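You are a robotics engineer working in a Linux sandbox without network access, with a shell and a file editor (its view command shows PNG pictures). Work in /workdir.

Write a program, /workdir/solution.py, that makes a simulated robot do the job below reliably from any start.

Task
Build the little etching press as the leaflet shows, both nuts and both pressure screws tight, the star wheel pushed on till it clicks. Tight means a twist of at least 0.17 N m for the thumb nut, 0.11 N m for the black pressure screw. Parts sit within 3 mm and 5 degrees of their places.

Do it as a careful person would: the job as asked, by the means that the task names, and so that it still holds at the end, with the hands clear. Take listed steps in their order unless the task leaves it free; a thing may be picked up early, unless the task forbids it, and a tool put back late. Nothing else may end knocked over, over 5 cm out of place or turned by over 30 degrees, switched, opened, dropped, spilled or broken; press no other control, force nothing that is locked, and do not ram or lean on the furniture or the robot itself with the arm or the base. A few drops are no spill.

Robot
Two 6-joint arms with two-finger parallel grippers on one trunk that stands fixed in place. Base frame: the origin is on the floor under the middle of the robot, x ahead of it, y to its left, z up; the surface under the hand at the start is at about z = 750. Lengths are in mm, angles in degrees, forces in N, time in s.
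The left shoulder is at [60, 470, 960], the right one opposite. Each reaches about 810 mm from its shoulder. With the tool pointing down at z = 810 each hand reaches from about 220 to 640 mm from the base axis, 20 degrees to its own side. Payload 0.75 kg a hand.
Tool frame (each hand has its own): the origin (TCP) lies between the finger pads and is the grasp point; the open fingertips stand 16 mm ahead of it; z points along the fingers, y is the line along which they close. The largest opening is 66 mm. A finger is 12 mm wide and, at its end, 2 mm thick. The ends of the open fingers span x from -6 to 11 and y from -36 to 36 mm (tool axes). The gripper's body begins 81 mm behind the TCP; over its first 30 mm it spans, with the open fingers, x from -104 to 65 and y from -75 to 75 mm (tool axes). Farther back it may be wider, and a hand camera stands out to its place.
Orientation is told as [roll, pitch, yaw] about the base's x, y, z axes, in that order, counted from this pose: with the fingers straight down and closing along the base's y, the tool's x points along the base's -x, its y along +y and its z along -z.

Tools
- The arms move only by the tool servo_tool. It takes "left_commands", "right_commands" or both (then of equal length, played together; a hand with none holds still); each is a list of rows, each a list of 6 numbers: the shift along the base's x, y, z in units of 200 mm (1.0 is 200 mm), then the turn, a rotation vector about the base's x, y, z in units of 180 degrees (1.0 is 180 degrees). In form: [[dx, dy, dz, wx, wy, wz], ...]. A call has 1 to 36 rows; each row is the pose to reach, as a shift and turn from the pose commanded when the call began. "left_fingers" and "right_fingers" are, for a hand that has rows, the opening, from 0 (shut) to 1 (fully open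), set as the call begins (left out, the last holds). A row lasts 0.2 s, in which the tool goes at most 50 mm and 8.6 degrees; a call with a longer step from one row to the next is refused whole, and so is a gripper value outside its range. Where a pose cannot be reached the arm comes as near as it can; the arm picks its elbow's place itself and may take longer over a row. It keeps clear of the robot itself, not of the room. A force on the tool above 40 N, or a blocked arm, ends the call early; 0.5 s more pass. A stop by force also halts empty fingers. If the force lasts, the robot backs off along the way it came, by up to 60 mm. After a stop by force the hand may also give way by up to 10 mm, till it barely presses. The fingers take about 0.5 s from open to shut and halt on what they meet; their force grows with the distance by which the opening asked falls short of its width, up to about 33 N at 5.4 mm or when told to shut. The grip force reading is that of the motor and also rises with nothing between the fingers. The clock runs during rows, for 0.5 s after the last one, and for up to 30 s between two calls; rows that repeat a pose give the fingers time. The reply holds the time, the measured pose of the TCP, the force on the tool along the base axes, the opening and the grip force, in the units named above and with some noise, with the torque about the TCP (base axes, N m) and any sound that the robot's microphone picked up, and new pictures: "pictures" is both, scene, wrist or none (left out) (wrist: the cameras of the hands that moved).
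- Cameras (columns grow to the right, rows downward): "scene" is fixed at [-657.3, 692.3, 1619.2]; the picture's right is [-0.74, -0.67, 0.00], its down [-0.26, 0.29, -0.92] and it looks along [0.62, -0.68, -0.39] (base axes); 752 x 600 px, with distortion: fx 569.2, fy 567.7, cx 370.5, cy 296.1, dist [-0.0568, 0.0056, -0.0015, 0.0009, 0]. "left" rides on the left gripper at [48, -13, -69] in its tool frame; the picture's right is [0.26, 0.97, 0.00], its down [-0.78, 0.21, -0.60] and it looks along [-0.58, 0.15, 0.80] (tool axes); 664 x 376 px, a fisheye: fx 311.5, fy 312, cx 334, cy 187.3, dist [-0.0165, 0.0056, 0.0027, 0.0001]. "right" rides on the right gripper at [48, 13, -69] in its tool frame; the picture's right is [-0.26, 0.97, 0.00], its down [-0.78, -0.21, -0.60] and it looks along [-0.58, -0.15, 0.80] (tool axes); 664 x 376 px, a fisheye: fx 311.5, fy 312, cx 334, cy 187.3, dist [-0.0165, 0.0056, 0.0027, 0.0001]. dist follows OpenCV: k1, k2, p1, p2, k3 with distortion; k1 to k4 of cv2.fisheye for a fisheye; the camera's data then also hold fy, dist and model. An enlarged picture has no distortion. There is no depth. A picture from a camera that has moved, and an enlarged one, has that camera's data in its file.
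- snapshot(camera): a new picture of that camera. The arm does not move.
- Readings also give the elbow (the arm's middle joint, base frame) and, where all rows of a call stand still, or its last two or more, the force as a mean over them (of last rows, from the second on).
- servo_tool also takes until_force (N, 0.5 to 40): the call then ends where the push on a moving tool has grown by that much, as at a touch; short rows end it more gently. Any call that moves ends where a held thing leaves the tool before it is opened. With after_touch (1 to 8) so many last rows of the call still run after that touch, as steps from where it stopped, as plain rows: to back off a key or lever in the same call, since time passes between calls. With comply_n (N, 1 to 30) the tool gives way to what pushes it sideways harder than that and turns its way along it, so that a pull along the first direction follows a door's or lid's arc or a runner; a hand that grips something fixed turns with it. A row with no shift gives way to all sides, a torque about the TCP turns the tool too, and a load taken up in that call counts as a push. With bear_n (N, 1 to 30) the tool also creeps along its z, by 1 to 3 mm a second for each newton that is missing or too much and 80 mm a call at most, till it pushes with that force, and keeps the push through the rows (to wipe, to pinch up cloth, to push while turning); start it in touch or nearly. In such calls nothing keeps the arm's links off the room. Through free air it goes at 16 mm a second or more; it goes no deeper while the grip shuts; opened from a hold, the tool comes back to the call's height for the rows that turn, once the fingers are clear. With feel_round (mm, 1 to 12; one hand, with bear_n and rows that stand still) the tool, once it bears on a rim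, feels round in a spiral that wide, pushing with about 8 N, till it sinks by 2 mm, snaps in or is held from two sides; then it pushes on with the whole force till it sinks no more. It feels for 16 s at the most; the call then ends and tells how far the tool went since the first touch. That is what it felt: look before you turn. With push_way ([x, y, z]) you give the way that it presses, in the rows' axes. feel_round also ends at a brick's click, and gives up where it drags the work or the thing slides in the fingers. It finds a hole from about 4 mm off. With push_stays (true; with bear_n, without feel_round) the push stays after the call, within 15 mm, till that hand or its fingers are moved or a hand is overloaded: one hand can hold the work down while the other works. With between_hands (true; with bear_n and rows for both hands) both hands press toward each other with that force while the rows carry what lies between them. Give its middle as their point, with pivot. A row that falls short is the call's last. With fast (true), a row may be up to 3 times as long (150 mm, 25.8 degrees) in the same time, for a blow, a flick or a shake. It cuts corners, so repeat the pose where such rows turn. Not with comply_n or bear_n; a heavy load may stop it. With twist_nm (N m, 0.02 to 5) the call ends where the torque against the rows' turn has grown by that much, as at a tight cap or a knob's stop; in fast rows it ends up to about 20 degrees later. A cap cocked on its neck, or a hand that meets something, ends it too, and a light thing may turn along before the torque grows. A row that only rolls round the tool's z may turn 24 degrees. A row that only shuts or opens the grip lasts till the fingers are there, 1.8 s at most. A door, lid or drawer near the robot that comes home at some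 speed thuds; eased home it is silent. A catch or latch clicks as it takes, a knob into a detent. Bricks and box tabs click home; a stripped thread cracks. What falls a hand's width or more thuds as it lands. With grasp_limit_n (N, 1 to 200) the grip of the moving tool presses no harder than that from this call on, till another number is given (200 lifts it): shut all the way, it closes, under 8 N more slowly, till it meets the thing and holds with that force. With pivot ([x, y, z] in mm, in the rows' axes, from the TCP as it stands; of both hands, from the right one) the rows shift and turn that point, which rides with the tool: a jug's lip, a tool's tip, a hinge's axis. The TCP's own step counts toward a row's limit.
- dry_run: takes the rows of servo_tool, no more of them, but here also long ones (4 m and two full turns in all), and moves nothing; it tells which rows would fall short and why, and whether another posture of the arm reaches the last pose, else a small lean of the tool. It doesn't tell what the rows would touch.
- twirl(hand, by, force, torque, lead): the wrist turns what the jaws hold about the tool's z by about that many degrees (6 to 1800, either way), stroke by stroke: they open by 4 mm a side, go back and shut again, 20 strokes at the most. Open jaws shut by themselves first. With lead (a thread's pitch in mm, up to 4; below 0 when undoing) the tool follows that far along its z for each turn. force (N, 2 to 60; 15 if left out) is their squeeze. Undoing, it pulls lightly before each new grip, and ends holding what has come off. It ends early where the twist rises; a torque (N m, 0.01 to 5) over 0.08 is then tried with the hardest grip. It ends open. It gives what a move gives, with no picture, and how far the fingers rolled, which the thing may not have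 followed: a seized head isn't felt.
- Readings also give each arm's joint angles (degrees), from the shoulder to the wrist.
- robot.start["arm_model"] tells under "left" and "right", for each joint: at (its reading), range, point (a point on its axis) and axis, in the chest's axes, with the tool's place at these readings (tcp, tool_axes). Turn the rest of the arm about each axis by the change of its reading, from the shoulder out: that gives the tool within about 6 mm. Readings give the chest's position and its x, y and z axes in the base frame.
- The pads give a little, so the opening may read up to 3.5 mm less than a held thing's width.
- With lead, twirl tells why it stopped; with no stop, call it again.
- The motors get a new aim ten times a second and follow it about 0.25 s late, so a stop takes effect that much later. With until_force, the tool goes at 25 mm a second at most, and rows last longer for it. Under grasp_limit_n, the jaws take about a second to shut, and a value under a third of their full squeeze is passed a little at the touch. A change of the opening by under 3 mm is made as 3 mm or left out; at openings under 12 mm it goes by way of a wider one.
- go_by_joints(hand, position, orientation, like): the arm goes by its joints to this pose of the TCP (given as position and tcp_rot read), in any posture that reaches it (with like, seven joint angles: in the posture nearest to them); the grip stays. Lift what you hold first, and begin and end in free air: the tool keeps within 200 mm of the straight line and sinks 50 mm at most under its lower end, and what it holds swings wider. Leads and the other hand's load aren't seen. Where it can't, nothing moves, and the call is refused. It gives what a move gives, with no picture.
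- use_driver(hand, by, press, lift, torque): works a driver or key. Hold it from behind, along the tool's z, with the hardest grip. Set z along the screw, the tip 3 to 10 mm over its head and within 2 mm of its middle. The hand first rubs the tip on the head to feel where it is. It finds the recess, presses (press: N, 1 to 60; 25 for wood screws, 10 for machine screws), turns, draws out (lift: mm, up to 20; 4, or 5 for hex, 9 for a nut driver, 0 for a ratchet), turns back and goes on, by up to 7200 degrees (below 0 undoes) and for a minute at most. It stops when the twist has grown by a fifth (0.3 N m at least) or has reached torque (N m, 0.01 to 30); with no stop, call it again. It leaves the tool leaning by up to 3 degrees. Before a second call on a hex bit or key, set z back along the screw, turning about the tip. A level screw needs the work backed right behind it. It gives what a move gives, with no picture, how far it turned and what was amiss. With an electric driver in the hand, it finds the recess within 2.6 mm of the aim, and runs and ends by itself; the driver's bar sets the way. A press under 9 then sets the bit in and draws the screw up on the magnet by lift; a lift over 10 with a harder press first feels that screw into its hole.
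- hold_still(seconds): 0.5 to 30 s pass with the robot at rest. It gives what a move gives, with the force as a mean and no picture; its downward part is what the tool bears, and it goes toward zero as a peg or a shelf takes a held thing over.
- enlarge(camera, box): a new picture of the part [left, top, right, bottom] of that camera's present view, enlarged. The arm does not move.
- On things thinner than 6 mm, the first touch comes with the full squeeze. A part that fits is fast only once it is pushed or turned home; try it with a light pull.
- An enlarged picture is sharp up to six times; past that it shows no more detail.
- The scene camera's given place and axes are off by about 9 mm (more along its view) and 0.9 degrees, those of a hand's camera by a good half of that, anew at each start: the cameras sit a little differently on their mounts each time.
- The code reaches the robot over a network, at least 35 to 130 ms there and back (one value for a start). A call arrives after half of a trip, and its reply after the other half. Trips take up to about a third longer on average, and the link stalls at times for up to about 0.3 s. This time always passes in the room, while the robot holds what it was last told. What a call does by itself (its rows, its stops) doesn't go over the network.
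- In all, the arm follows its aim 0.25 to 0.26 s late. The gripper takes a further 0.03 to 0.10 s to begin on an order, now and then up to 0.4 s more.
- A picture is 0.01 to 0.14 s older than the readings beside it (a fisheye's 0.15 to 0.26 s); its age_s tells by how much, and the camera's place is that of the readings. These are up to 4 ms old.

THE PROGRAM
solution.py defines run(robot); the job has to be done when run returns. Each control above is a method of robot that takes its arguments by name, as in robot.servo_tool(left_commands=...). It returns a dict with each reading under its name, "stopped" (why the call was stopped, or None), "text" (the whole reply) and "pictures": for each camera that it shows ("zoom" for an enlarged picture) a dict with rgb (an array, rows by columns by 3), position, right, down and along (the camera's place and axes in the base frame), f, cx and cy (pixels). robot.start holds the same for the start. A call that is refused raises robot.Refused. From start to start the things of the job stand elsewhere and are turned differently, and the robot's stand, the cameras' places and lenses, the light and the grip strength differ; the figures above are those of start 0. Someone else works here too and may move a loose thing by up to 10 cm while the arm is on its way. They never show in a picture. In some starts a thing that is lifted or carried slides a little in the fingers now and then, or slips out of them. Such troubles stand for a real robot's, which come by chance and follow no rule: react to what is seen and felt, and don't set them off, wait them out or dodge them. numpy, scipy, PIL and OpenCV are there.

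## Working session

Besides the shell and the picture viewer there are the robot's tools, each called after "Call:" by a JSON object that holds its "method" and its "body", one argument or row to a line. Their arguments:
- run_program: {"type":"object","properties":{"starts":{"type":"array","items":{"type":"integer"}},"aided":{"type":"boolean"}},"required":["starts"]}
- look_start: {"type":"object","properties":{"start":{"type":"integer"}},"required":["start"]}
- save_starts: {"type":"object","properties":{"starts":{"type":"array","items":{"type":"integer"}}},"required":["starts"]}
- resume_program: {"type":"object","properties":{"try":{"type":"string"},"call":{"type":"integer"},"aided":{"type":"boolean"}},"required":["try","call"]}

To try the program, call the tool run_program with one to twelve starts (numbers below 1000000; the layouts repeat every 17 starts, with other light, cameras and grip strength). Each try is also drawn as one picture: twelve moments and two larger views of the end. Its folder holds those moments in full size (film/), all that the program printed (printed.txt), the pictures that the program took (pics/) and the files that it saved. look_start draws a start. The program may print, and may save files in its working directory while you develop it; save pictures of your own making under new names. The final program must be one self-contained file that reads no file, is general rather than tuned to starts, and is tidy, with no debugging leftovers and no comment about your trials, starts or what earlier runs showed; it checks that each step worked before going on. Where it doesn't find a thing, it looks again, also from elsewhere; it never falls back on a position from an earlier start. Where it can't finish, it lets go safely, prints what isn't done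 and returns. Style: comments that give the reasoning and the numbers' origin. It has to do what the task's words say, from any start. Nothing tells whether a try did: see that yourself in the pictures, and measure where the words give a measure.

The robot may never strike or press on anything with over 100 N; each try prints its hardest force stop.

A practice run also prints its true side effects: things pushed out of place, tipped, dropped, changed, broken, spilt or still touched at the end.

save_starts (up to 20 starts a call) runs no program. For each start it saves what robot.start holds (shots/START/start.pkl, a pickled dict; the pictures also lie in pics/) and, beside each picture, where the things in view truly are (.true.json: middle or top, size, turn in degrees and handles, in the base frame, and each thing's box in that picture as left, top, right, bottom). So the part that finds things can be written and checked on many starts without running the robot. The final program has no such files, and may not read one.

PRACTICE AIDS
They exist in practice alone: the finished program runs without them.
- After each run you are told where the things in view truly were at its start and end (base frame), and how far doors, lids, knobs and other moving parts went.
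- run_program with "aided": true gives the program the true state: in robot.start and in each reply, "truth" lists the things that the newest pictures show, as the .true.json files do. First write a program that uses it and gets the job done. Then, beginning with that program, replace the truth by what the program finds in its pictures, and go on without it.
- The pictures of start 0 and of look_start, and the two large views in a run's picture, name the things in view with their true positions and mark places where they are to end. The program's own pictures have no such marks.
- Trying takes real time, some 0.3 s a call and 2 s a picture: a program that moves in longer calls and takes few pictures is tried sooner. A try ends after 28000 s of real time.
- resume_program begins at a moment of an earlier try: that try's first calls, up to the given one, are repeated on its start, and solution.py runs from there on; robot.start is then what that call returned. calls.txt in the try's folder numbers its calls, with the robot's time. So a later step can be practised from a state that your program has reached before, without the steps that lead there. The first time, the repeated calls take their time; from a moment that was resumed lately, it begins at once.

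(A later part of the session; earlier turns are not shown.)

```bash
cd /workdir; cat src/30_models.py src/40_arm.py
```

```text
# ---------------------------------------------------------------------------------------------
# The press and the hand. All sizes were measured by fitting these models to close-up pictures.
# The world's axes are those of the press frame: the origin lies in the middle of its
# underside, x runs along the rollers away from the nameplate, y along the bed, z up.
# ---------------------------------------------------------------------------------------------
CHEEK, NOTCH, STUD = 39, 72, 21     # x of the cheeks' middles; y of the guides' notches, of the studs


def frame_shape():
    half_cheek = [[(10.4, 8), (29, 8), (29, 105), (12.4, 105), (10.4, 103)],        # post
                  [(29, 8), (67.7, 8), (67.7, 38.3), (66, 40), (29, 40)],           # rail
                  [(67.7, 8), (76.3, 8), (76.3, 31), (67.7, 31)],                   # under the notch
                  [(76.3, 8), (92, 8), (86, 40), (78, 40), (76.3, 38.3)]]           # end
    prisms, studs = [box(-55, 55, -95, 95, 0, 8)], []
    for x in (-CHEEK, CHEEK):
        prisms += [box(x - 6, x + 6, -10.4, 10.4, 8, 12)]
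        prisms += [prism(np.array(o) * [side, 1], 0, x - 6, x + 6) for o in half_cheek for side in (-1, 1)]
        studs += lathe([(105, 3), (125, 3), (126, 2)], pose((x, -STUD * np.sign(x), 0)))
    plate = [(-45.1, 32, 17.3), (-45.1, 64, 17.3), (-45.1, 64, 29.4), (-45.1, 32, 29.4)]
    return Shape(prisms, studs, lines=list(zip(plate, np.roll(plate, 1, 0))), pitch=2.5)


FRAME = frame_shape()

BOARD = (-220, 112, -410, 412)      # the frame is fixed on this board: x from, x to, y from, y to
BOARD_TOP, TABLE_TOP = -5., -15.    # the frame stands on a 5 mm pad, and the board is 10 mm thick
LEAFLET = Shape([prism([(143, -15), (400, -15), (400, 330), (225, 330)], 1, -215, 215)], pitch=200)


def ground(P):
    """The level under these points: the board, or the table round it."""
    x, y = P[..., 0], P[..., 1]
    return np.where((x > BOARD[0]) & (x < BOARD[1]) & (y > BOARD[2]) & (y < BOARD[3]), BOARD_TOP, TABLE_TOP)


# A finger's cross sections (z, x from, x to, y from, y to), y counted from half the opening.
FINGER = [(16, -2.5, 8, 0, 1.5), (-20, -15.5, 15, 3.5, 17.6), (-42, -27, 26, 5.5, 27), (-68, -22, 22, 7, 27)]
FINGERTIP = np.array([2.5, 0, 16])


def finger_pieces(opening):
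    pieces = []
    for side in (1, -1):
        rings = [[(x, side * (opening / 2 + y), z) for x, y in ((x0, y0), (x1, y0), (x1, y1), (x0, y1))]
                 for z, x0, x1, y0, y1 in FINGER]
        pieces += [loft(a, b) for a, b in zip(rings, rings[1:])]
    return pieces


def skin(pieces, pitch):
    """Points over the sides of lofted pieces."""
    points = []
    for V, _ in pieces:
        n = len(V) // 2
        for ring in np.linspace(V[:n], V[n:], int(length(V[n:] - V[:n]).max() / pitch) + 2):
            points += [between(a, b, pitch)[1:] for a, b in zip(ring, np.roll(ring, 1, 0))]
    return np.vstack(points)


TIP_SKIN, ROOT_SKIN = skin(finger_pieces(0)[:1], 4.5), skin(finger_pieces(0)[1:3], 10)


def hand_skin(*cameras):
    """Points over the rest of the hand: the fingers' rail, the housing beside it, the camera's cube
    round each of its possible places, and the wrist."""
    cube = np.c_[np.min(cameras, 0) - (15, 15, 20), np.max(cameras, 0) + (15, 15, 10)].ravel()
    boxes = [(-22, 22, -75, 75, -95, -67), (-104, -24, -23, 23, -130, -81), cube]
    fronts = [grid(np.arange(x0 + 11, x1, 13), np.arange(y0 + 11, y1, 13), [z1]) for x0, x1, y0, y1, _, z1 in boxes]
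    return np.vstack([skin([box(*b) for b in boxes], 13), *fronts, skin([box(-35, 35, -35, 35, -230, -95)], 24)])


def both_fingers(points, opening):
    points = points + opening / 2 * Y
    return np.vstack([points, points * [1, -1, 1]])


def pinches(points, closing, leans, depth):
    """Tool poses in a part's axes. The fingers close along that axis and their tips pass the point by
    depth; at lean 0 they point along -z. The camera may be on either side."""
    grips = []
    for point in points:
        for lean in leans:
            for y in (closing, -closing):
                R = turn(closing, lean) @ pose(R=np.c_[np.cross(y, -Z), y, -Z])
                grips.append(pose(point) @ R @ pose(depth * Z - FINGERTIP))
    return np.array(grips)


class Kind:
    """A kind of part.

    rests: for each way it can lie, the turn from its own axes and the yaw after which that repeats;
    alike: turns that leave it as it is; holds: (width, tool poses) for each way to take it, surest first;
    colour, tinted: points within the solid that show in that colour; squeeze: the grip's limit in N;
    stand: the height and shape of what the kit holds it on; sure: the least score of a true fit."""

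    def __init__(self, name, count, shape, colour, tinted, rests, alike, holds=(), squeeze=200, stand=(0, None),
                 sure=.5):
        self.name, self.count, self.shape, self.squeeze, self.sure = name, count, shape, squeeze, sure
        self.colour, self.tinted, (self.raised, self.stand) = colour, np.array(tinted, float), stand
        self.alike, self.round = np.array(alike), len(alike) > 4
        self.rests = [(pose(-at(R, shape.middle) * [1, 1, 0] - at(R, shape.corners)[:, 2].min() * Z) @ R, period)
                      for R, period in rests]
        if holds:
            self.grips = np.vstack([grips for _, grips in holds])
            self.widths, self.risks = np.vstack([[(w, 1.5 * k)] * len(grips) for k, (w, grips) in enumerate(holds)]).T
            free = [not shape.holds(P, 8).any() for P in at(self.grips, hand_skin((48, 0, -69)))]
            self.grips, self.widths, self.risks = self.grips[free], self.widths[free], self.risks[free]

    def lying(self, pitch, steady=False):
        """Its poses on a level at the origin, at yaws this far apart; steady ones rest squarely."""
        return np.vstack([turn(Z, np.arange(0, period, pitch)) @ T for T, period in self.rests
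                          if not steady or abs(T[2, :3]).max() > .999])


def block_shape(flat, peak):
    """A bearing block: a core with a V seat, 20 x 12.8, between two flanges that straddle a cheek.
    Its flat end and the peaks of its V are at these heights."""
    up = np.sign(peak - flat)
    end, floor = peak - 1.7 * up, peak - 5.7 * up
    flange = [(6.4, flat + up), (7.4, flat), (9.4, flat), (9.4, end - up), (8.4, end), (7.4, end), (6.4, end - up)]
    half = [(4.3, flat), (10, flat), (10, peak), (4.3, floor)]
    return Shape([prism(np.array(flange) * [side, 1], 1, -14, 14) for side in (-1, 1)]
                 + [prism(np.array(half) * [side, 1], 0, -6.35, 6.35) for side in (-1, 1)]
                 + [box(-6.35, 6.35, -4.3, 4.3, *sorted((flat, floor)))], pitch=.8)


def roller_shape(half, shaft=None):
    """A roller along z from the profile of its half; the long shaft points to -z."""
    other = [(-z, r) for z, r in half[::-1]]
    if shaft:
        other[:2] = [(z - shaft + half[-1][0], r) for z, r in other[:2]]
    return Shape(cones=lathe(other + half), pitch=1.5)


def slab(a, b, h, top, bottom, **details):
    """A plate of half sizes a and b and height h, with bevels at its top and bottom."""
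    rings = [[(x * (a - c), y * (b - c), z) for x, y in ((-1, -1), (1, -1), (1, 1), (-1, 1))]
             for c, z in ((bottom, 0), (0, bottom), (0, h - top), (top, h))]
    return Shape([loft(p, q) for p, q in zip(rings, rings[1:]) if p != q], **details)


def cradle(r):
    return 7, Shape([box(r / 2, r + 7, -r - 2, r + 2, z - 4, z + 4) for z in (-20, 20)], pitch=20)


def plinth(a, b):
    return 9, Shape([box(4 - a, a - 4, 4 - b, b - 4, -9, 0)], pitch=20)


def star_shape():
    cones, balls = lathe([(0, 10.5), (34.6, 10.5), (36, 9.1)]), []
    for R in turn(Z, np.arange(0, 360, 90)):
        cones += lathe([(10.5, 2.5), (37, 2.5)], pose(9 * Z) @ R @ turn(Y, 90))
        balls.append((at(R, (43.3, 0, 9)), 6.4))
    return Shape(cones=cones, balls=balls, pitch=1.2)


SPINS, HALF_TURN = turn(Z, np.arange(0, 360, 15)), [SAME, turn(Z, 180)]
ON_SIDE, ON_END, UPSIDE_DOWN = turn(Y, 90), turn(X, 90), turn(X, 180)
ALL_ROUND, FROM_ABOVE, ACROSS = np.arange(-180, 180, 7.5), np.arange(-67.5, 68, 7.5), np.arange(45, 136, 7.5)
ON_FLANGE = np.arange(-56, -39, 2)      # a block taken by one flange lets the hand lean toward a far slot
ROLLER = [(26.5, 15), (28, 13.5), (28, 5), (34, 5), (34, 10), (44, 10), (44, 5), (45.2, 5), (46, 4.2)]
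AXIS = grid([0], [0], [-24, -12, 0, 12, 24])
BLOCK_RESTS = [(SAME, 180), (UPSIDE_DOWN, 180), (ON_SIDE, 360), (ON_END, 360)]
BOTH_WAYS = np.vstack([SPINS, UPSIDE_DOWN @ SPINS])

SHORT = Kind('short bearing block', 2, block_shape(0, 11.7), 'brass', grid([-8, 0, 8], [-8, 0, 8], [4]), BLOCK_RESTS, HALF_TURN,
             [(18.8, pinches([(0, 0, 6)], X, ALL_ROUND, 2)), (28, pinches([(0, 0, 6)], Y, ALL_ROUND[::2], 4)),
              (28, pinches([(-8.3, 0, 5.2)], Y, ON_FLANGE, 0))])
TALL = Kind('tall bearing block', 2, block_shape(25.7, 0), 'red', grid([-7, 7], [-8, 8], [8, 15, 22]), BLOCK_RESTS, HALF_TURN,
            [(18.8, pinches([(0, 0, 18)], X, ALL_ROUND, 2)), (28, pinches([(0, 0, 15)], Y, ALL_ROUND[::2], 6)),
             (28, pinches([(-8.3, 0, 17)], Y, ON_FLANGE, 0))])
LOWER = Kind('lower roller', 1, roller_shape(ROLLER), 'pale', AXIS, [(ON_SIDE, 180)], BOTH_WAYS,
             [(30, pinches([(0, 0, 0)], Y, ACROSS, 6))], stand=cradle(15))
UPPER = Kind('long-shafted roller', 1, roller_shape(ROLLER, 67), 'pale', AXIS, [(ON_SIDE, 360)], SPINS,
             [(30, pinches([(0, 0, 0)], Y, ACROSS, 6))], stand=cradle(15))
GUIDE = Kind('guide roller', 2, roller_shape([(30.1, 8), (31.6, 6.5), (31.6, 4), (44.5, 4), (45, 3.5)]),
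             'pale', AXIS, [(ON_SIDE, 180)], BOTH_WAYS, [(16, pinches([(0, 0, 0)], Y, ACROSS, 4))], stand=cradle(8))
BED = Kind('bed', 1, slab(29, 100, 8, .5, .5, pitch=2), 'pale', grid([-20, 20], [-80, -40, 0, 40, 80], [7]),
           [(SAME, 180)], HALF_TURN, [(58, pinches([(0, 0, 4.5)], X, FROM_ABOVE, 1.5))], stand=plinth(29, 100), sure=.65)
FELT = Kind('felt', 1, slab(27, 55.2, 5, .5, .5, pitch=2), 'pale', grid([-20, 20], [-45, -20, 0, 20, 45], [4]),
            [(SAME, 180)], HALF_TURN, [(54, pinches([(0, 43, 2.5)], X, FROM_ABOVE, 1.5))], squeeze=6,
            stand=plinth(27, 55), sure=.65)
CROSSHEAD = Kind('crosshead', 1,
                 slab(48.1, 29, 8, 1, 0,
                      rings=[((s * CHEEK, y, 8), r) for s in (-1, 1) for y, r in ((-s * STUD, 3.5), (0, 4.25))]),
                 'green', grid([-25, 0, 25], [-20, 0, 20], [7]), [(SAME, 180)], HALF_TURN,
                 [(58, pinches([(0, 0, 4.5)], Y, FROM_ABOVE, 1.5))], stand=plinth(48, 29))
NUT = Kind('thumb nut', 2,
           Shape(cones=lathe([(0, 7.5), (4, 7.5), (4, 12.32), (14, 12.32)]),
                 rings=[((0, 0, 0), 3.5), ((0, 0, 14), 3.5)], pitch=.8),
           'brass', circle(10 * Z, 8, 8)[0], [(SAME, 1), (UPSIDE_DOWN, 1), (ON_SIDE, 360)], SPINS,
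           [(25, pinches([(0, 0, 9.5)], Y, ALL_ROUND, 3))], sure=.45)
SCREW = Kind('pressure screw', 2,
             Shape(cones=lathe([(0, 2.5), (1.4, 3.9), (10.9, 3.9), (10.9, 6), (13.9, 6), (13.9, 4), (35.9, 4),
                                (35.9, 13.75), (47, 13.75), (49, 11.8)]), pitch=.8),
             'black', [*circle(42 * Z, 8, 4)[0], *grid([0], [0], [6, 12, 20, 28])],
             [(ON_SIDE, 360), (UPSIDE_DOWN, 1), (turn(Y, 74), 360)], SPINS,
             [(27.5, pinches([(0, 0, 42.5)], Y, ALL_ROUND, 3))], sure=.52)
STAR = Kind('star wheel', 1, star_shape(), 'red', circle(9 * Z, 43.3, 4)[0], [(SAME, 90)], SPINS,
            [(21, pinches([(0, 0, 26)], Y, FROM_ABOVE, 5))])
NUT.rim, SCREW.rim = 10.5, 43       # the height at which the fingers turn them
BUSH = Kind('wooden bush', 2, Shape(cones=lathe([(0, 13), (16, 13)]), rings=[((0, 0, 16), 4.5)], pitch=.8),
            'wood', circle(14 * Z, 9, 8)[0], [(SAME, 1)], SPINS)
KINDS = [UPPER, LOWER, GUIDE, BED, FELT, CROSSHEAD, STAR, SCREW, TALL, NUT, SHORT, BUSH]


# ---------------------------------------------------------------------------------------------
# One arm. Joint angles q: shoulder azimuth, upper arm from the upright, elbow bend, forearm roll,
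# wrist bend, tool roll. Link lengths and ranges follow from robot.start["arm_model"].
# ---------------------------------------------------------------------------------------------
UPPER_ARM, FOREARM, TOOL = 305.94, 300., 199.7
OPEN = 66.
DOWN = turn(Y, 180)                 # the tool at roll, pitch and yaw 0
# Some degrees inside the joints' ranges, and 10 degrees off the stretched elbow and straight wrist.
LOWEST = np.array([-120, -45, 10, -160, 12, -168])
HIGHEST = np.array([120, 79, 152, 160, 120, 168])
# Friction holds each joint this far short of its aim; weight draws it this far per N m.
PLAY = np.array([.29, .6, .36, .1, .1, .2])
SAG = np.array([0, .17, .18, .8, .35, 0])
# How far the arm may differ from what the motors tell: its foot (6), each joint's zero (6) and the
# camera's mount (6). The foot's values also take up the first, rough sight of the frame.
ARM_DOUBT = np.array([40, 40, 20, 1, 1, 8, .01, 1.2, 1.2, 5, 4, 4, 5, 5, 12, .6, .6, .6])


def links(q):
    """The poses of the six links, counted from the shoulder."""
    T, poses = SAME, []
    for j, (axis, reach) in enumerate(((Z, 0), (Y, 0), (Y, UPPER_ARM), (Z, FOREARM), (Y, 0), (Z, 0))):
        T = T @ pose(reach * Z) @ turn(axis, q[..., j])
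        poses.append(T)
    return poses


def forward(q):
    return links(q)[-1] @ pose(TOOL * Z)


def inverse(T):
    """Joint angles with the elbow up; where T is too far, the elbow comes out straight."""
    wrist = T[..., :3, 3] - TOOL * T[..., :3, 2]
    far = length(wrist)
    bend = np.arccos(np.clip((far ** 2 - UPPER_ARM ** 2 - FOREARM ** 2) / (2 * UPPER_ARM * FOREARM), -1, 1))
    lean = np.arccos(wrist[..., 2] / far) - np.arctan2(FOREARM * np.sin(bend), UPPER_ARM + FOREARM * np.cos(bend))
    q = np.degrees([np.arctan2(wrist[..., 1], wrist[..., 0]), lean, bend])
    M = turn(Y, -q[1] - q[2]) @ turn(Z, -q[0]) @ T
    rest = [np.arctan2(M[..., 1, 2], M[..., 0, 2]), np.arccos(np.clip(M[..., 2, 2], -1, 1)),
            np.arctan2(M[..., 2, 1], -M[..., 2, 0])]
    return np.stack([*q, *np.degrees(rest)], -1)


def sag(q):
    """Degrees by which the links' weight draws each joint; the masses (kg) are rough estimates."""
    L = links(q)
    masses = [(1, .8, .7 * UPPER_ARM), (2, .4, .35 * FOREARM), (3, .4, -.15 * FOREARM), (5, .67, 92)]
    torque = np.zeros(np.shape(q))
    for j, axis in enumerate((2, 1, 1, 2, 1, 2)):
        for link, mass, out in masses:
            if link >= j:
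                lever = at(L[link], out * Z) - L[j][..., :3, 3]
                torque[..., j] += (np.cross(lever, -.00981 * mass * Z) * L[j][..., :3, axis]).sum(-1)
    return SAG * torque


def reachable(q, slack=0):
    return ((q > LOWEST - slack) & (q < HIGHEST + slack)).all(-1)


def paced(postures, pace):
    """Rows along a chain of postures, at pace mm or 8 degrees a row, easing in and out."""
    dense = np.vstack([postures[0], *(between(a, b, 1.5)[1:] for a, b in zip(postures, postures[1:]))])
    d = as_step(inv(forward(dense[:-1])) @ forward(dense[1:]))
    time = np.r_[0, np.cumsum(np.maximum(length(d[:, :3]) / pace, length(d[:, 3:]) / 8) + 1e-9)]
    n = int(time[-1] + 2.2)
    speeds = np.minimum(1, np.minimum(np.arange(n) + 1, np.arange(n, 0, -1) - .5) / 2)
    ticks = np.cumsum(speeds) / speeds.sum() * time[-1]
    return np.stack([np.interp(ticks, time, column) for column in dense.T], 1)


class Trouble(Exception):
    """A step did not go as planned."""


class Arm:
    """Turns true tool poses into commands and readings into true poses.

    The motors' readings are off by several degrees, but in a steady way: a fixed error of the arm's
    foot, of each joint's zero and of the camera's mount. These are solved from sights of the frame."""

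    def __init__(self, robot, name):
        self.robot, self.name = robot, name
        start = robot.start
        self.shoulder = pose(np.add(start['arm_model'][name]['point'][1], np.round(start['chest position'])))
        self.read(start)
        self.lens = Picture(start['pictures'][name])
        self.told_mount = inv(self.told) @ self.lens.told
        self.skin = hand_skin(self.told_mount[:3, 3])
        self.told_foot = pose((-500, 0, -760)) @ self.shoulder      # a guess until the frame is found
        self.sights = []
        self.errors, self.doubt = np.zeros(18), np.diag(ARM_DOUBT ** 2)
        self.aim, self.anchored = self.told, False      # the commanded pose, and whether it is sure
        self.bias, self.side = np.zeros(6), np.zeros(6)
        self.opening, self.held, self.cast = OPEN, None, np.ones(3)

    def read(self, reply):
        self.reply = reply
        odd = {k: v for k, v in reply.items() if k.split('_')[0].split(' ')[0] not in ('t', 'left', 'right', 'chest', 'text', 'pictures', 'truth', 'stopped', 'arm', 'stops')}  # DEV
        odd and note('ODD', str(odd)[:200])  # DEV
        rot = Rotation.from_euler('xyz', reply[self.name + '_tcp_rot'], degrees=True).as_matrix()
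        self.told = pose(reply[self.name + '_position'], rot) @ DOWN
        self.q = inverse(inv(self.shoulder) @ self.told)
        self.width = reply[self.name + '_grip_width']

    # ----- true poses
    def tool(self, q=None, errors=None):
        e = self.errors if errors is None else errors
        return self.told_foot @ step(e[..., :6]) @ forward((self.q if q is None else q) + e[..., 6:12])

    def mount(self, errors=None):
        return self.told_mount @ step((self.errors if errors is None else errors)[..., 12:])

    def camera(self, q=None, errors=None):
        return self.tool(q, errors) @ self.mount(errors)

    def joints(self, T):
        q = inverse(inv(self.told_foot @ step(self.errors[:6])) @ T)
        return np.where(q[..., 2:3] > 1, q - self.errors[6:12], 0)      # 0 is never reachable

    def camera_slopes(self, q):
        """How the frame's pose in the camera's axes changes with each error, for a stack of postures."""
        nudged = self.camera(q[:, None], self.errors + .01 * np.eye(18))
        return np.swapaxes(as_step(nudged @ inv(self.camera(q))[:, None]), 1, 2) / .01

    def calibrate(self, picture, fit):
        """Takes one more sight of the frame into the estimate of the arm's errors."""
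        floor = np.diag(np.square([.1, .1, .1, .03, .03, .03]))        # the readings' rounding
        self.sights.append((picture.q, inv(fit.T) @ picture.camera, np.linalg.inv(np.linalg.inv(fit.weight) + floor)))
        q, cameras, weights = map(np.array, zip(*self.sights))
        prior = np.diag(ARM_DOUBT ** -2.)
        for round_ in range(8):
            miss, J = as_step(cameras @ inv(self.camera(q))), self.camera_slopes(q)
            odd = np.einsum('ni,nij,nj->n', miss, weights, miss) * (round_ > 2)
            W = weights / (1 + odd / 30)[:, None, None]                # a false sight counts little
            self.doubt = np.linalg.inv(prior + np.einsum('nia,nij,njb->ab', J, W, J))
            self.errors = self.errors + self.doubt @ (np.einsum('nia,nij,nj->a', J, W, miss) - prior @ self.errors)

    # ----- pictures
    def picture(self, data, mask_fingers=True):
        picture = Picture(data)
        picture.q = inverse(inv(self.shoulder) @ picture.told @ inv(self.told_mount))
        picture.camera, picture.cast = self.camera(picture.q), self.cast
        if mask_fingers:
            mask = np.zeros(picture.rgb.shape[:2], np.uint8)
            for piece in finger_pieces(self.width):
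                P = at(inv(self.mount()), skin([piece], 8))
                uv = picture.project(P[P[:, 2] > 5])
                cv2.fillConvexPoly(mask, cv2.convexHull(np.clip(uv, -9000, 9000).astype(np.int32)), 1)
            rim = 2 * int(picture.f[0] / 110) + 1       # about 0.7 mm more at the fingertips
            picture.fingers = cv2.dilate(mask, np.ones((rim, rim))) > 0
        return picture

    def snapshot(self):
        return self.picture(self.robot.snapshot(camera=self.name)['pictures'][self.name])

    def zoom(self, middle, radius, mask_fingers=True):
        """An enlarged picture of the ball round that point."""
        P = at(inv(self.camera()), middle)
        half = np.clip(self.lens.f[0] * radius / length(P), 32, self.lens.size[1] / 2 - 1)
        uv = np.clip(self.lens.project(P), half, self.lens.size - half)
        reply = self.robot.enlarge(camera=self.name, box=[int(v) for v in (*(uv - half), *(uv + half))])
        return self.picture(reply['pictures']['zoom'], mask_fingers)

    def look(self, shape, T):
        """The sharpest picture that holds all of the shape."""
        middle = at(T, shape.middle)
        if shape.radius + 8 > .5 * length(middle - self.camera()[:3, 3]):
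            return self.snapshot()
        return self.zoom(middle, shape.radius + 14)

    # ----- moving
    def anchor(self):
        """Rows count from the commanded pose, which no reply tells; this makes it known. Free air only."""
        T = self.shoulder @ forward(self.q - sag(self.q))
        rot = Rotation.from_matrix((T @ DOWN)[:3, :3]).as_euler('xyz', degrees=True)
        self.read(self.robot.go_by_joints(hand=self.name, position=T[:3, 3].tolist(), orientation=rot.tolist()))
        self.aim, self.anchored = T, True
        self.bias, self.side = np.zeros(6), np.zeros(6)

    def forget_aim(self):
        """At a stop the commanded pose becomes the measured one, and the arm then sags under it."""
        self.aim, self.anchored = self.shoulder @ forward(self.q - sag(self.q)), False
        self.bias, self.side = np.zeros(6), np.zeros(6)

    def aims(self, path):
        """The commands that take the joints along the path: each leads its joint by the play."""
        here, side, sides = self.q, self.side, []
        for q in path:
            moves = abs(q - here) > .04
            here, side = np.where(moves, q, here), np.where(moves, np.sign(q - here), side)
            sides.append(side)
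        return self.shoulder @ forward(path - sag(path) + self.bias + PLAY * np.array(sides)), side

    def rows(self, aims):
        turns = as_step(aims @ inv(self.aim))[:, 3:]
        for before, w in zip(turns, turns[1:]):     # past half a turn, count on instead of jumping back
            w -= 360 * unit(w) * (length(w - before) > 180)
        return np.c_[(aims[:, :3, 3] - self.aim[:3, 3]) / 200, turns / 180].round(6).tolist()

    def send(self, aims, **options):
        self.read(self.robot.servo_tool(**{self.name + '_commands': self.rows(aims)}, **options))
        self.aim = aims[-1]
        if self.reply['stopped']:
            self.forget_aim()
            raise Trouble(f"the {self.name} arm was stopped: {self.reply['stopped']}")

    def follow(self, path, rest=3, learn=.5, **options):
        """Goes along a path of joint angles, one row each, and rests for some rows: the soft joints
        take a second to come to a stand. In free air, the share `learn` of what they then miss is
        added to their aims from there on."""
        aims, self.side = self.aims(np.array([*path] + [path[-1]] * rest))
        rows = []
        for a, b in zip([self.aim, *aims], aims):       # taking up the play can make a row too long
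            d = as_step(inv(a) @ b)
            n = int(max(length(d[:3]) / 49, length(d[3:]) / 8.5)) + 1
            rows += [a @ step(d * k / n) for k in range(1, n + 1)]
        while rows:
            n = np.argmax(np.r_[length(np.array(self.rows(np.array(rows[:36])))[:, 3:]) > .9, True])
            self.send(np.array(rows[:n]), **options)
            rows = rows[n:]
        self.bias = self.bias + learn * np.clip(path[-1] - self.q, -1.5, 1.5)

    def trace(self, tools, rest=3, learn=.5, **options):
        """Goes through these tool poses, one row each."""
        path = self.joints(tools)
        if not reachable(path, 4).all() or abs(np.diff([self.q, *path], axis=0)).max() > 45:
            raise Trouble(f'the {self.name} arm cannot reach that far')
        self.follow(path, rest, learn, **options)

    def glide(self, T, pace=6., rest=3, learn=.5, **options):
        """A slow move in a straight line, at pace mm a row."""
        here = self.tool()
        d = as_step(inv(here) @ T)
        n = int(max(length(d[:3]) / pace, length(d[3:]) / 4)) + 1
        self.trace(here @ step(np.outer(np.arange(1, n + 1) / n, d)), rest, learn, **options)

    def set_fingers(self, opening, **options):
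        self.opening = opening
        self.send(self.aim[None], **{self.name + '_fingers': float(np.clip(opening / OPEN, 0, 1))}, **options)
```

```bash
cd /workdir; cat src/50_site.py src/60_search.py
```

```text
# ---------------------------------------------------------------------------------------------
# What stands where, and paths that keep clear of it.
# ---------------------------------------------------------------------------------------------
class Site:
    """A map of the greatest height at each millimetre: all obstacles count as solid down to the table."""
    CORNER, SIZE = np.array([-500, -850]), np.array([900, 1700])

    def __init__(self, solids):
        self.heights = np.full(self.SIZE, TABLE_TOP, np.float32)
        x0, x1, y0, y1 = BOARD - np.repeat(self.CORNER, 2)
        self.heights[x0:x1, y0:y1] = BOARD_TOP
        self.widened = {}
        for shape, T in solids:
            for body, planes in zip(shape.bodies, np.split(shape.planes, shape.first[1:])):
                self.add(at(T, body), planes @ inv(T))

    def add(self, corners, planes):
        lo = np.clip(np.floor(corners[:, :2].min(0) - self.CORNER), 0, self.SIZE - 1).astype(int)
        hi = np.clip(np.ceil(corners[:, :2].max(0) - self.CORNER) + 1, 1, self.SIZE).astype(int)
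        x, y = np.ogrid[lo[0]:hi[0], lo[1]:hi[1]]
        top, bottom = corners[:, 2].max(), corners[:, 2].min()
        for a, b, c, d in planes:
            room = .3 - (a * (x + self.CORNER[0]) + b * (y + self.CORNER[1]) + d)
            if c > -1e-3:
                top = np.minimum(top, room / max(c, 1e-3))
            else:
                bottom = np.maximum(bottom, room / c)
        patch = self.heights[lo[0]:hi[0], lo[1]:hi[1]]
        np.maximum(patch, np.where(top >= bottom, top, TABLE_TOP), out=patch)

    def over(self, P, margin):
        """How high the points are over the highest thing within margin mm of them."""
        if margin not in self.widened:
            self.widened[margin] = cv2.dilate(self.heights, np.ones((2 * margin + 1,) * 2)).astype(np.float16)
        i = np.clip(P[..., 0] + (.5 - self.CORNER[0]), 0, self.SIZE[0] - 1).astype(np.int32)
        j = np.clip(P[..., 1] + (.5 - self.CORNER[1]), 0, self.SIZE[1] - 1).astype(np.int32)
        return P[..., 2] - self.widened[margin][i, j]

    def room(self, arm, tools, opening, carried=None, wide=False, least=0):
        """By how much each tool pose could sink before the hand comes too near to something: within a
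        millimetre at the fingertips for careful moves; quick ones stray by up to a centimetre. Below
        `least` the answer is not worked out fully."""
        tips, roots = both_fingers(TIP_SKIN, opening), both_fingers(ROOT_SKIN, opening)
        groups = [(arm.skin, 6, 3), (tips, 1, 0), (roots, 4, 2)] + [(carried, 1, 0)] * (carried is not None)
        room = np.full(len(tools), np.inf)
        for some in (slice(0, None, 13), slice(None)):
            for points, margin, height in groups:
                left = np.flatnonzero(room > least)
                for i in np.array_split(left, len(left) // 300 + 1):
                    P = at(tools[i], points[some])
                    over = self.over(P, margin + 10 * wide) - height - 12 * wide
                    if wide:        # also over the tallest loose part, wherever someone may have put it
                        over = np.minimum(over, P[..., 2] - 44)
                    room[i] = np.minimum(room[i], over.min(1))
        return room

    def leeway(self, arm, q, wide, least=0):
        """The room in each posture, for the hand with its present opening and load."""
        carried = arm.held and at(arm.held.grip, arm.held.kind.shape.P[::3])
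        return self.room(arm, arm.tool(q), arm.opening, carried, wide, least)

    def clears(self, arm, q, wide):
        return self.leeway(arm, q, wide) > 0


def strain(q):
    """A cost that keeps postures away from the joints' ends, the stretched elbow and the straight wrist."""
    near = np.maximum(0, 1 - np.minimum(q - LOWEST, HIGHEST - q) / [10, 9, 15, 25, 18, 25])
    return np.where(reachable(q), (2 * near ** 2).sum(-1), np.inf)


def effort(a, b):
    """About the seconds that a move between two postures takes."""
    return (np.abs(a - b) / [25, 25, 35, 40, 40, 40]).max(-1)


def ways_up(arm, site, q):
    """Chains of postures from q to where the hand has room all round, each with its cost. They go
    straight up and then tip the upper arm back, which lifts the hand even at full stretch."""
    line = np.vstack([q, arm.joints(pose(np.outer(np.arange(10, 131, 10), Z)) @ arm.tool(q))])
    smooth = 1 + np.cumprod(reachable(line[1:]) & (abs(np.diff(line, axis=0)).max(1) < 20)).sum()
    lifts, ways = np.array([0, 2, 4, 7, 10, 14, 19, 26]), []
    for n in {1, min(4, smooth), smooth}:
        bend = line[n - 1]
        tops = np.maximum(bend - np.outer(lifts, np.eye(6)[1]), np.minimum(LOWEST, bend))
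        free = site.clears(arm, tops, True)
        if free.any():
            room = site.leeway(arm, between(bend, tops[free][0], .5), False, -np.inf)
            if room.min() >= min(0, room[0]):
                ways += [(n + lift, np.vstack([line[:n], top])) for lift, top in zip(lifts[free], tops[free])]
    return ways


def find_way(arm, site, goal):
    """Rows from here to the goal: slowly up, quickly across, slowly down."""
    downs = ways_up(arm, site, goal)
    pairs = [(i + j, up, down) for i, up in ways_up(arm, site, arm.q) for j, down in downs]
    for _, up, down in sorted(pairs, key=lambda pair: pair[0])[:60]:
        if site.clears(arm, between(up[-1], down[-1], 1.2), True).all():
            legs = (up, 24), (np.array([up[-1], down[-1]]), 42), (down[::-1], 20)
            return np.vstack([paced(chain, pace) for chain, pace in legs if np.ptp(chain, axis=0).any()] + [goal])
    return None


def travel(arm, site, goal, **options):
    """A move through free air. False where there is no way or the robot itself is in it."""
    path = find_way(arm, site, goal)
    if path is None:
        note('no way', arm.q, goal)  # DEV
        return False
    if not arm.anchored and site.clears(arm, arm.q[None], True)[0]:
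        arm.anchor()
    trial = arm.rows(arm.aims(path)[0][::-1][::len(path) // 36 + 1][::-1])
    text = arm.robot.dry_run(**{arm.name + '_commands': trial})['text']
    if 'every row' not in text:
        note('dry run refuses', arm.q, goal, len(trial), text)  # DEV
        return False
    arm.bias = arm.bias * .5
    arm.follow(path, rest=4, **options)
    return True


def views(arm, site, target, distances, lowest=45, count=500):
    """Postures that show the target between the open fingers, from at least `lowest` degrees up."""
    random = np.random.default_rng(int(arm.reply['t'] * 10))
    spin, roll = random.uniform(-180, 180, (2, count))
    slant = np.degrees(np.arccos(random.uniform(np.sin(np.radians(lowest)), 1, count)))
    # The fingers take up the picture's lower half, so the target is put 8 degrees above its middle.
    cameras = pose(target) @ turn(Z, spin) @ turn(Y, 180 - slant) @ turn(Z, roll) \
        @ pose(-random.uniform(*distances, count)[:, None] * Z) @ turn(X, -8)
    q = arm.joints(cameras @ inv(arm.mount()))
    q = q[strain(q) < 1]
    return q[site.clears(arm, q, True)]


def travel_to_best(arm, site, postures, costs):
    for i in np.argsort(costs + effort(postures, arm.q) + strain(postures))[:8]:
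        if travel(arm, site, postures[i]):
            return True
    return False


def park(arm, site):
    """Takes the hand up and out to its own side, where the other arm never comes."""
    side = np.sign(arm.shoulder[1, 3])
    if side * arm.q[0] < 5 or arm.q[1] > 5:
        travel_to_best(arm, site, np.array([[side * a, -5, 100, 0, 80, r] for a in (10, 25) for r in (0, arm.q[5])]), 0)


# ---------------------------------------------------------------------------------------------
# Finding the frame, and calibrating an arm on it.
# ---------------------------------------------------------------------------------------------
def green_patches(picture):
    """The middles of green patches on the table that are large enough for the frame, largest first."""
    mask = cv2.morphologyEx(picture.colour('green').astype(np.uint8), cv2.MORPH_OPEN, np.ones((5, 5)))
    _, _, stats, centres = cv2.connectedComponentsWithStats(mask)
    spots = picture.on_plane(centres[1:], 30)
    areas = stats[1:, 4] * (length(spots - picture.camera[:3, 3]) / picture.f[0]) ** 2
    return [spots[i] for i in np.argsort(-areas) if areas[i] > 4000 and length(spots[i] - picture.camera[:3, 3]) < 750]


def match_frame(picture, poses, within):
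    """The fit of the frame that starts from one of these poses, if there is a sure one."""
    fits = []
    for T in [poses[0], *slide(FRAME, poses, picture, within)[1][:5]]:
        for span in (4, 10):
            fit = Fit(FRAME, T, [picture], [20, 20, 20, 6, 6, 6], span)
            fits.append(Fit(FRAME, fit.T, [picture], [20, 20, 20, 6, 6, 6], 2.5))
        best = max(fits, key=lambda fit: fit.score)
        if best.score > .72:
            break
    note('frame', len(poses), [round(float(f.score), 2) for f in fits], best.count, as_step(best.T))  # DEV
    return best if best.score > .62 and best.count > 500 else None


def find_frame(arm, site):
    """Looks for the frame and makes it the origin of this arm's world."""
    random = np.random.default_rng(0)
    for y in (0, 200, -200, 0, 350, -350):
        spot = np.array([0, y, 30.])
        for _ in range(3):
            q = views(arm, site, spot, (300, 380), 40, 1500)
            q = q[at(arm.tool(q), arm.skin)[..., 0].max(1) < max(spot[0], -50) + 70]     # short of the leaflet
            if not travel_to_best(arm, site, q, angle(arm.camera(q)[:, :3, 0], Y) / 20):
                break
            picture = arm.snapshot()
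            patches = green_patches(picture)
            if not patches:
                break
            spot = patches[0]
            # The hand may be tilted by several degrees; the nameplate faces the robot more or less.
            poses = pose(spot) @ step(random.normal(size=(200, 6)) * [0, 0, 10, 4, 4, 10]) @ pose(-30 * Z)
            fit = match_frame(picture, poses, 40)
            if fit:
                yaw = np.degrees(np.arctan2(fit.T[1, 0], fit.T[0, 0]))
                move = inv(pose(fit.T[:3, 3] * [1, 1, 0]) @ turn(Z, yaw * (abs(yaw) > 12)))
                arm.told_foot, picture.camera, fit.T = move @ arm.told_foot, move @ picture.camera, move @ fit.T
                arm.calibrate(picture, fit)
                return
    raise Trouble(f'the {arm.name} hand cannot find the press frame')


def calibrate(arm, site):
    """Looks at the frame from the postures that tell most about the arm's errors. Nine such sights
    leave about 0.3 mm of doubt."""
    random = np.random.default_rng(0)
    noise = np.diag(np.square([.2, .2, .3, .08, .08, .06]))
    grey = np.array(grid(range(-130, 101, 15), range(-170, 171, 15), [BOARD_TOP]))     # the board tells the cast
    tried, casts = [arm.q], []
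    while len(arm.sights) < 9 and len(tried) < 20:
        rough = len(arm.sights) < 3
        q = views(arm, site, FRAME.middle - 15 * Z, (290, 400) if rough else (215, 380), 42, 2000)
        q = q[at(arm.tool(q), np.vstack([arm.skin, FINGERTIP]))[..., 2].min(1) > (185 if rough else 145)]
        J = arm.camera_slopes(q)
        gain = np.linalg.slogdet(np.eye(6) + J @ arm.doubt @ np.swapaxes(J, 1, 2) @ np.linalg.inv(noise))[1]
        again = np.exp(-effort(q[:, None], np.array(tried)) ** 2).sum(1)
        moved = len(q) and travel_to_best(arm, site, q, 5 * again - 2.5 * gain / (gain.std() + 1e-9))
        tried.append(arm.q)
        if moved:
            picture = arm.zoom(FRAME.middle - 15 * Z, 125)
            J = arm.camera_slopes(picture.q[None])[0]
            guesses = np.vstack([np.zeros(6), random.multivariate_normal(np.zeros(6), J @ arm.doubt @ J.T, 80)])
            fit = match_frame(picture, step(guesses), abs(guesses).max())
            if fit:
                arm.calibrate(picture, fit)
                uv = picture.pixels(grey[~FRAME.hides(grey, picture.camera[:3, 3])])
                casts += list(picture.sample(picture.blurred(2), uv[picture.shows(uv)]) + 1)
    if len(arm.sights) < 6:
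        raise Trouble(f'the {arm.name} hand sees the frame too seldom to be calibrated')
    arm.skin = hand_skin(arm.told_mount[:3, 3], arm.mount()[:3, 3])
    arm.cast = np.median(casts / np.mean(casts, 1, keepdims=True), 0)


# ---------------------------------------------------------------------------------------------
# Finding the loose parts and keeping track of them.
# ---------------------------------------------------------------------------------------------
class Part:
    def __init__(self, kind, T, fit=None):
        self.kind, self.T, self.fit = kind, T, fit
        self.grip = self.width = None       # while it is held: its pose in the tool's axes, its width there
        self.untouched, self.seated, self.entry = True, False, 12.      # entry: see Places

    def middle(self):
        return at(self.T, self.kind.shape.middle)

    def covers(self, P, grow=3):
        return self.kind.shape.holds(at(inv(self.T), np.atleast_2d(P)), grow)

    def meets(self, other):
        inner = at(other.T, .8 * other.kind.shape.corners + .2 * other.kind.shape.middle)
        return self.covers(inner, 0).mean() > .1 or self.covers(other.middle(), 0)[0]


def convincing(kind, fit, picture):
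    """Whether the fit is the part. Glare can hide its colour, so a very clear outline does without."""
    uv = picture.pixels(at(fit.T, kind.tinted))
    uv = uv[picture.shows(uv)]
    tinted = len(uv) and picture.sample(picture.colour(kind.colour), uv).mean() > .5
    return fit.score > (kind.sure if tinted else max(kind.sure, .72)) and fit.weakest > .28


def in_view(shape, T, picture, blockers=()):
    """The share of the shape's edges that the picture shows."""
    P = at(T, shape.sketch(at(inv(T), picture.camera[:3, 3]))[0])
    seen = picture.shows(picture.pixels(P))
    for other, place in blockers:
        seen &= ~other.hides(at(inv(place), P), at(inv(place), picture.camera[:3, 3]))
    return seen.mean()


def on_table(P):
    """Where a part could lie: the table ends 35 mm before the board, and the leaflet stands behind it."""
    x, y = P[..., 0], abs(P[..., 1])
    return (x > BOARD[0] - 35) & (x < np.where(y > 215, 320, 143)) & (y < 680)


def guesses(kind, spot, picture, within):
    """The likeliest poses of such a part near the spot, with their scores, best first."""
    flat = kind.lying(7.5 if kind.shape.radius > 40 else 15)
    around = np.array(grid([-1, 1], [-1, 1], [0]))
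    levels = ground(spot + around * min(kind.shape.radius + 4, 45))
    poses = [pose(z * Z) @ flat for z in {*levels, *(levels + kind.raised * (levels == BOARD_TOP))}]
    if np.ptp(levels) and not kind.raised:      # it may lean on the board's edge, one end on the table
        leaning = turn(np.cross(levels @ around, Z), np.degrees(np.arctan(np.c_[[2.5, 4.5, 6.5]] / kind.shape.radius * 1.4)))
        poses += list(pose((TABLE_TOP + 5) * Z) @ leaning @ flat)
    return slide(kind.shape, pose(spot * [1, 1, 0]) @ np.vstack(poses), picture, within)


def fit_lying(kind, T, picture, span, blockers=()):
    """Fits a part that lies on something. Near the board's edge it may be well tilted."""
    at_edge = np.ptp(ground(at(T, kind.shape.corners * 1.2))) > 0 and not kind.raised
    doubt = [10, 10, 3, 8, 8, 10] if at_edge else [10, 10, 1, 4, 4, 10] if kind is SCREW else [10, 10, 1, 1, 1, 10]
    return Fit(kind.shape, T, [picture], doubt, span, blockers)


def seeds(picture, kinds):
    """Spots worth a closer look, each with the kinds that could lie there."""
    eye, found = picture.camera[:3, 3], []
    for colour in {kind.colour for kind in kinds} - {'pale'} | ({'black'} if STAR in kinds else set()):
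        mask = cv2.morphologyEx(picture.colour(colour).astype(np.uint8), cv2.MORPH_CLOSE, np.ones((3, 3)))
        _, _, stats, centres = cv2.connectedComponentsWithStats(cv2.morphologyEx(mask, cv2.MORPH_OPEN, np.ones((4, 4))))
        spots = picture.on_plane(centres[1:], 5)
        for spot, area in zip(spots, stats[1:, 4] * (length(spots - eye) / picture.f[0]) ** 2):
            rivals = [k for k in KINDS if ('black' if k is STAR else k.colour) == colour      # the star by its hub
                      and 60 < area < 3 * k.shape.radius ** 2 + 300 and (k is not BUSH or ground(spot) == BOARD_TOP)]
            if set(rivals) & set(kinds) and on_table(spot) and length(spot - eye) < 450:
                if max(guesses(k, spot, picture, 16 + k.shape.radius / 4)[0][0] for k in rivals) > .3:
                    found.append((spot, rivals))
    # Steel and felt have no colour to go by, so their outlines are tried all over the picture.
    pale = [k for k in KINDS if k.colour == 'pale']
    cells = np.array(grid(range(-220, 320, 60), range(-660, 680, 60), [10.]))
    cells = cells[picture.shows(picture.pixels(cells), 20) & (length(cells - eye) < 430) & on_table(cells)]
    for kind in [k for k in pale if k in kinds]:
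        hits = [slide(kind.shape, pose(cell * [1, 1, 0]) @ kind.lying(7.5), picture, 36) for cell in cells]
        for _, poses in sorted(hits, key=lambda hit: -hit[0][0])[:kind.count + 2]:
            fit = Fit(kind.shape, poses[0], [picture], [10, 10, 6, 1, 1, 10], 7)
            if fit.score > kind.sure and on_table(at(fit.T, .8 * kind.shape.corners)).all():
                found.append((at(fit.T, kind.shape.middle), pale))
    return sorted(found, key=lambda seed: length(seed[0] - eye))


class Bench:
    """The two arms, and all that is known to stand before them."""

    def __init__(self, robot):
        self.arms = [Arm(robot, 'left'), Arm(robot, 'right')]
        self.parts, self.stands, self.frame = [], [], SAME
        self.failures = []      # (arm, tool pose) of tries that went wrong, so that the next try differs
        self.trying, self.lost_at = None, np.zeros(3)

    def solids(self, without=None):
        return [(FRAME, self.frame)] + [(p.kind.shape, p.T) for p in self.parts if p is not without and p.grip is None]

    def site(self, without=None):
        stands = [(p.kind.stand, p.T) for p in self.parts if p.kind.raised and p.untouched]
        return Site(self.solids(without) + [(LEAFLET, SAME)] + self.stands + stands)

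    def blockers(self, part, eye):
        """The solids that may hide some of the part from the eye."""
        shape = part.kind.shape
        sight = between(part.middle(), eye, 15)
        return [(other, T) for other, T in self.solids(part)
                if length(sight - at(T, other.middle)).min() < other.radius + shape.radius]

    def missing(self):
        return [k for k in KINDS if sum(p.kind is k for p in self.parts) < k.count]

    def use(self, arm):
        """Takes the other arm out of this one's way."""
        for other in self.arms:
            if other is not arm:
                park(other, self.site())
        return arm

    def get_bearings(self):
        """Until the frame is found, the hands stay over anything that could stand on the table."""
        unknown = Site([(Shape([box(-499, 399, -849, 849, 0, 140)], pitch=900), SAME)])
        for arm, other in zip(self.arms[::-1], self.arms):
            park(other, unknown)
            find_frame(arm, unknown)
            calibrate(arm, self.site())

    def move_frame(self, T):
        T = pose(T[:3, 3] * [1, 1, 0]) @ turn(Z, np.degrees(np.arctan2(T[1, 0], T[0, 0])))
        for part in self.parts:
            if part.seated:
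                part.T = T @ inv(self.frame) @ part.T
        self.frame = T

    def track_frame(self, arm, insist=False):
        """The frame stands loose, and a few newtons make it creep. This looks where it is now, if it is
        in view; where it is not as expected, from farther off. True if the hand has stayed where it was."""
        for tries in range(4):
            picture = arm.zoom(at(self.frame, FRAME.middle), 180) if tries else arm.snapshot()
            built = [(p.kind.shape, p.T) for p in self.parts if p.seated]
            if arm.held:
                built.append((arm.held.kind.shape, arm.tool(picture.q) @ arm.held.grip))
            starts = [(self.frame, span) for span in (1.5, 5)]
            if tries:
                starts += [(T, 5) for T in slide(FRAME, self.frame @ turn(Z, np.arange(-30, 31, 3)), picture, 110)[1][:6]]
            fits = [Fit(FRAME, T, [picture], [span, span, .3, .1, .1, span], span, built) for T, span in starts]
            fit = max(fits, key=lambda fit: fit.score)
            note('  track', [round(float(f.score), 2) for f in fits], fit.count, as_step(fit.T), truth(arm, Kind('frame', 1, FRAME, '', [], [], []), fit.T))  # DEV
            keep(picture, FRAME, fit.T, 'track', built)  # DEV
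            if fit.score > .5 and fit.count > 150:
                self.move_frame(fit.T)
                return tries == 0
            if fits[0].count < 250 and not (insist or tries):
                return True
            site = self.site()
            q = views(arm, site, at(self.frame, FRAME.middle), (280, 380), 40, 1000)
            travel_to_best(arm, site, q, 3 * (effort(q, arm.q) < 1))
        raise Trouble('the press frame cannot be made out')

    def match(self, kind, spot, picture, within):
        """The part of that kind that the picture shows near the spot, if it does."""
        scores, poses = guesses(kind, spot, picture, within)
        frame = [(FRAME, self.frame)] if length(spot) < 260 else []
        fits = [fit_lying(kind, T, picture, 4, frame) for T in poses[:5][scores[:5] > .28]]
        fits = [fit for fit in fits if convincing(kind, fit, picture) and in_view(kind.shape, fit.T, picture, frame) > .8]
        best = max(fits, key=lambda fit: fit.evidence, default=None)
        return best and Part(kind, best.T, best)

    def adopt(self, part, picture):
        """Notes the part, unless something known explains that place in the picture as well."""
        known = [p for p in self.parts if p.grip is None and (p.meets(part) or part.meets(p))]
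        if any(p.seated or fit_lying(p.kind, p.T, picture, 3).evidence > .97 * part.fit.evidence for p in known):
            return
        note('  adopt', part.kind.name, part.middle(), part.fit.score, int(part.fit.evidence), [p.kind.name for p in known])  # DEV
        self.parts = [p for p in self.parts if p not in known] + [part]

    def identify(self, arm, spot, rivals):
        """Has a closer look at the spot and notes the parts that explain it best."""
        picture = arm.zoom(spot, max(k.shape.radius for k in rivals) + 22)
        found = [self.match(kind, spot, picture, 16 + kind.shape.radius / 4) for kind in rivals]
        note('identify', spot, [(k.name[:5], p and (round(float(p.fit.score), 2), int(p.fit.evidence))) for k, p in zip(rivals, found)])  # DEV
        for part in sorted(filter(None, found), key=lambda p: -p.fit.evidence):
            self.adopt(part, picture)

    def scan(self, arm, picture, kinds):
        """Looks through a picture for parts of these kinds that are not yet known."""
        done = []
        for spot, rivals in seeds(picture, kinds):
            sight = between(spot - 15 * unit(picture.camera[:3, 3] - spot), spot + 45 * unit(picture.camera[:3, 3] - spot), 3)
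            known = [p for p in self.parts if p.grip is None and (p.seated or p.fit.score > .58) and p.covers(sight).any()]
            if not (any(p.kind in rivals or p.kind.shape.radius > 40 for p in known) or FRAME.holds(at(inv(self.frame), sight), 2).any()
                    or any(length(spot - s) < 15 and r == rivals for s, r in done)):
                done.append((spot, rivals))
                self.identify(arm, spot, rivals)

    def look_over(self, arm, spot, kinds):
        """Searches the table round the spot from high enough to pass over anything unknown."""
        site = self.site()
        q = views(self.use(arm), site, spot, (260, 320), 45, 2000)
        q = q[at(arm.tool(q), np.vstack([arm.skin, FINGERTIP]))[..., 2].min(1) > 140]
        if travel_to_best(arm, site, q, angle(arm.camera(q)[:, :3, 2], -Z) / 8):
            self.scan(arm, arm.snapshot(), kinds)

    def nearest_arm(self, spot):
        return min(self.arms, key=lambda arm: length(spot - arm.told_foot[:3, 3]))

    def survey(self):
        """Each hand looks over its side of the table; while something is missing, also between those
        looks and farther out."""
        for k, y in enumerate(range(480, -481, -160)):
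            for x in (-180, 50)[::(-1) ** k]:
                self.look_over(self.nearest_arm(np.array([x, y, 0])), np.array([x, y, 0.]), KINDS)
        self.search(lambda: [k for k in self.missing() if k is not BUSH], self.arms[1].tool()[:3, 3])

    def search(self, wanted, near):
        """Looks from ever new places, beginning near that point, until no kind is wanted any more."""
        spots = np.array(grid([-200, -70, 60, 200], range(-560, 561, 160), [0.]))
        spots = list(np.vstack([near * [1, 1, 0], spots[on_table(spots)]]))
        while wanted() and spots:
            near = spots.pop(np.argmin(length(np.array(spots) - near)))
            self.look_over(self.nearest_arm(near), near, wanted())

    def lose(self, part):
        self.parts.remove(part)
        self.lost_at = part.middle()

    def loose(self, kind):
        """The parts of that kind that are yet to be built in, the surest ones if too many were seen.
        It searches for them first if need be."""
        self.search(lambda: [kind] if kind in self.missing() else [], self.lost_at)
        parts = [p for p in self.parts if p.kind is kind]
        parts = [p for p in sorted(parts, key=lambda p: -p.fit.score - p.seated)[:kind.count] if not p.seated]
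        if not parts:
            raise Trouble(f'the {kind.name} is nowhere to be seen')
        return parts
```

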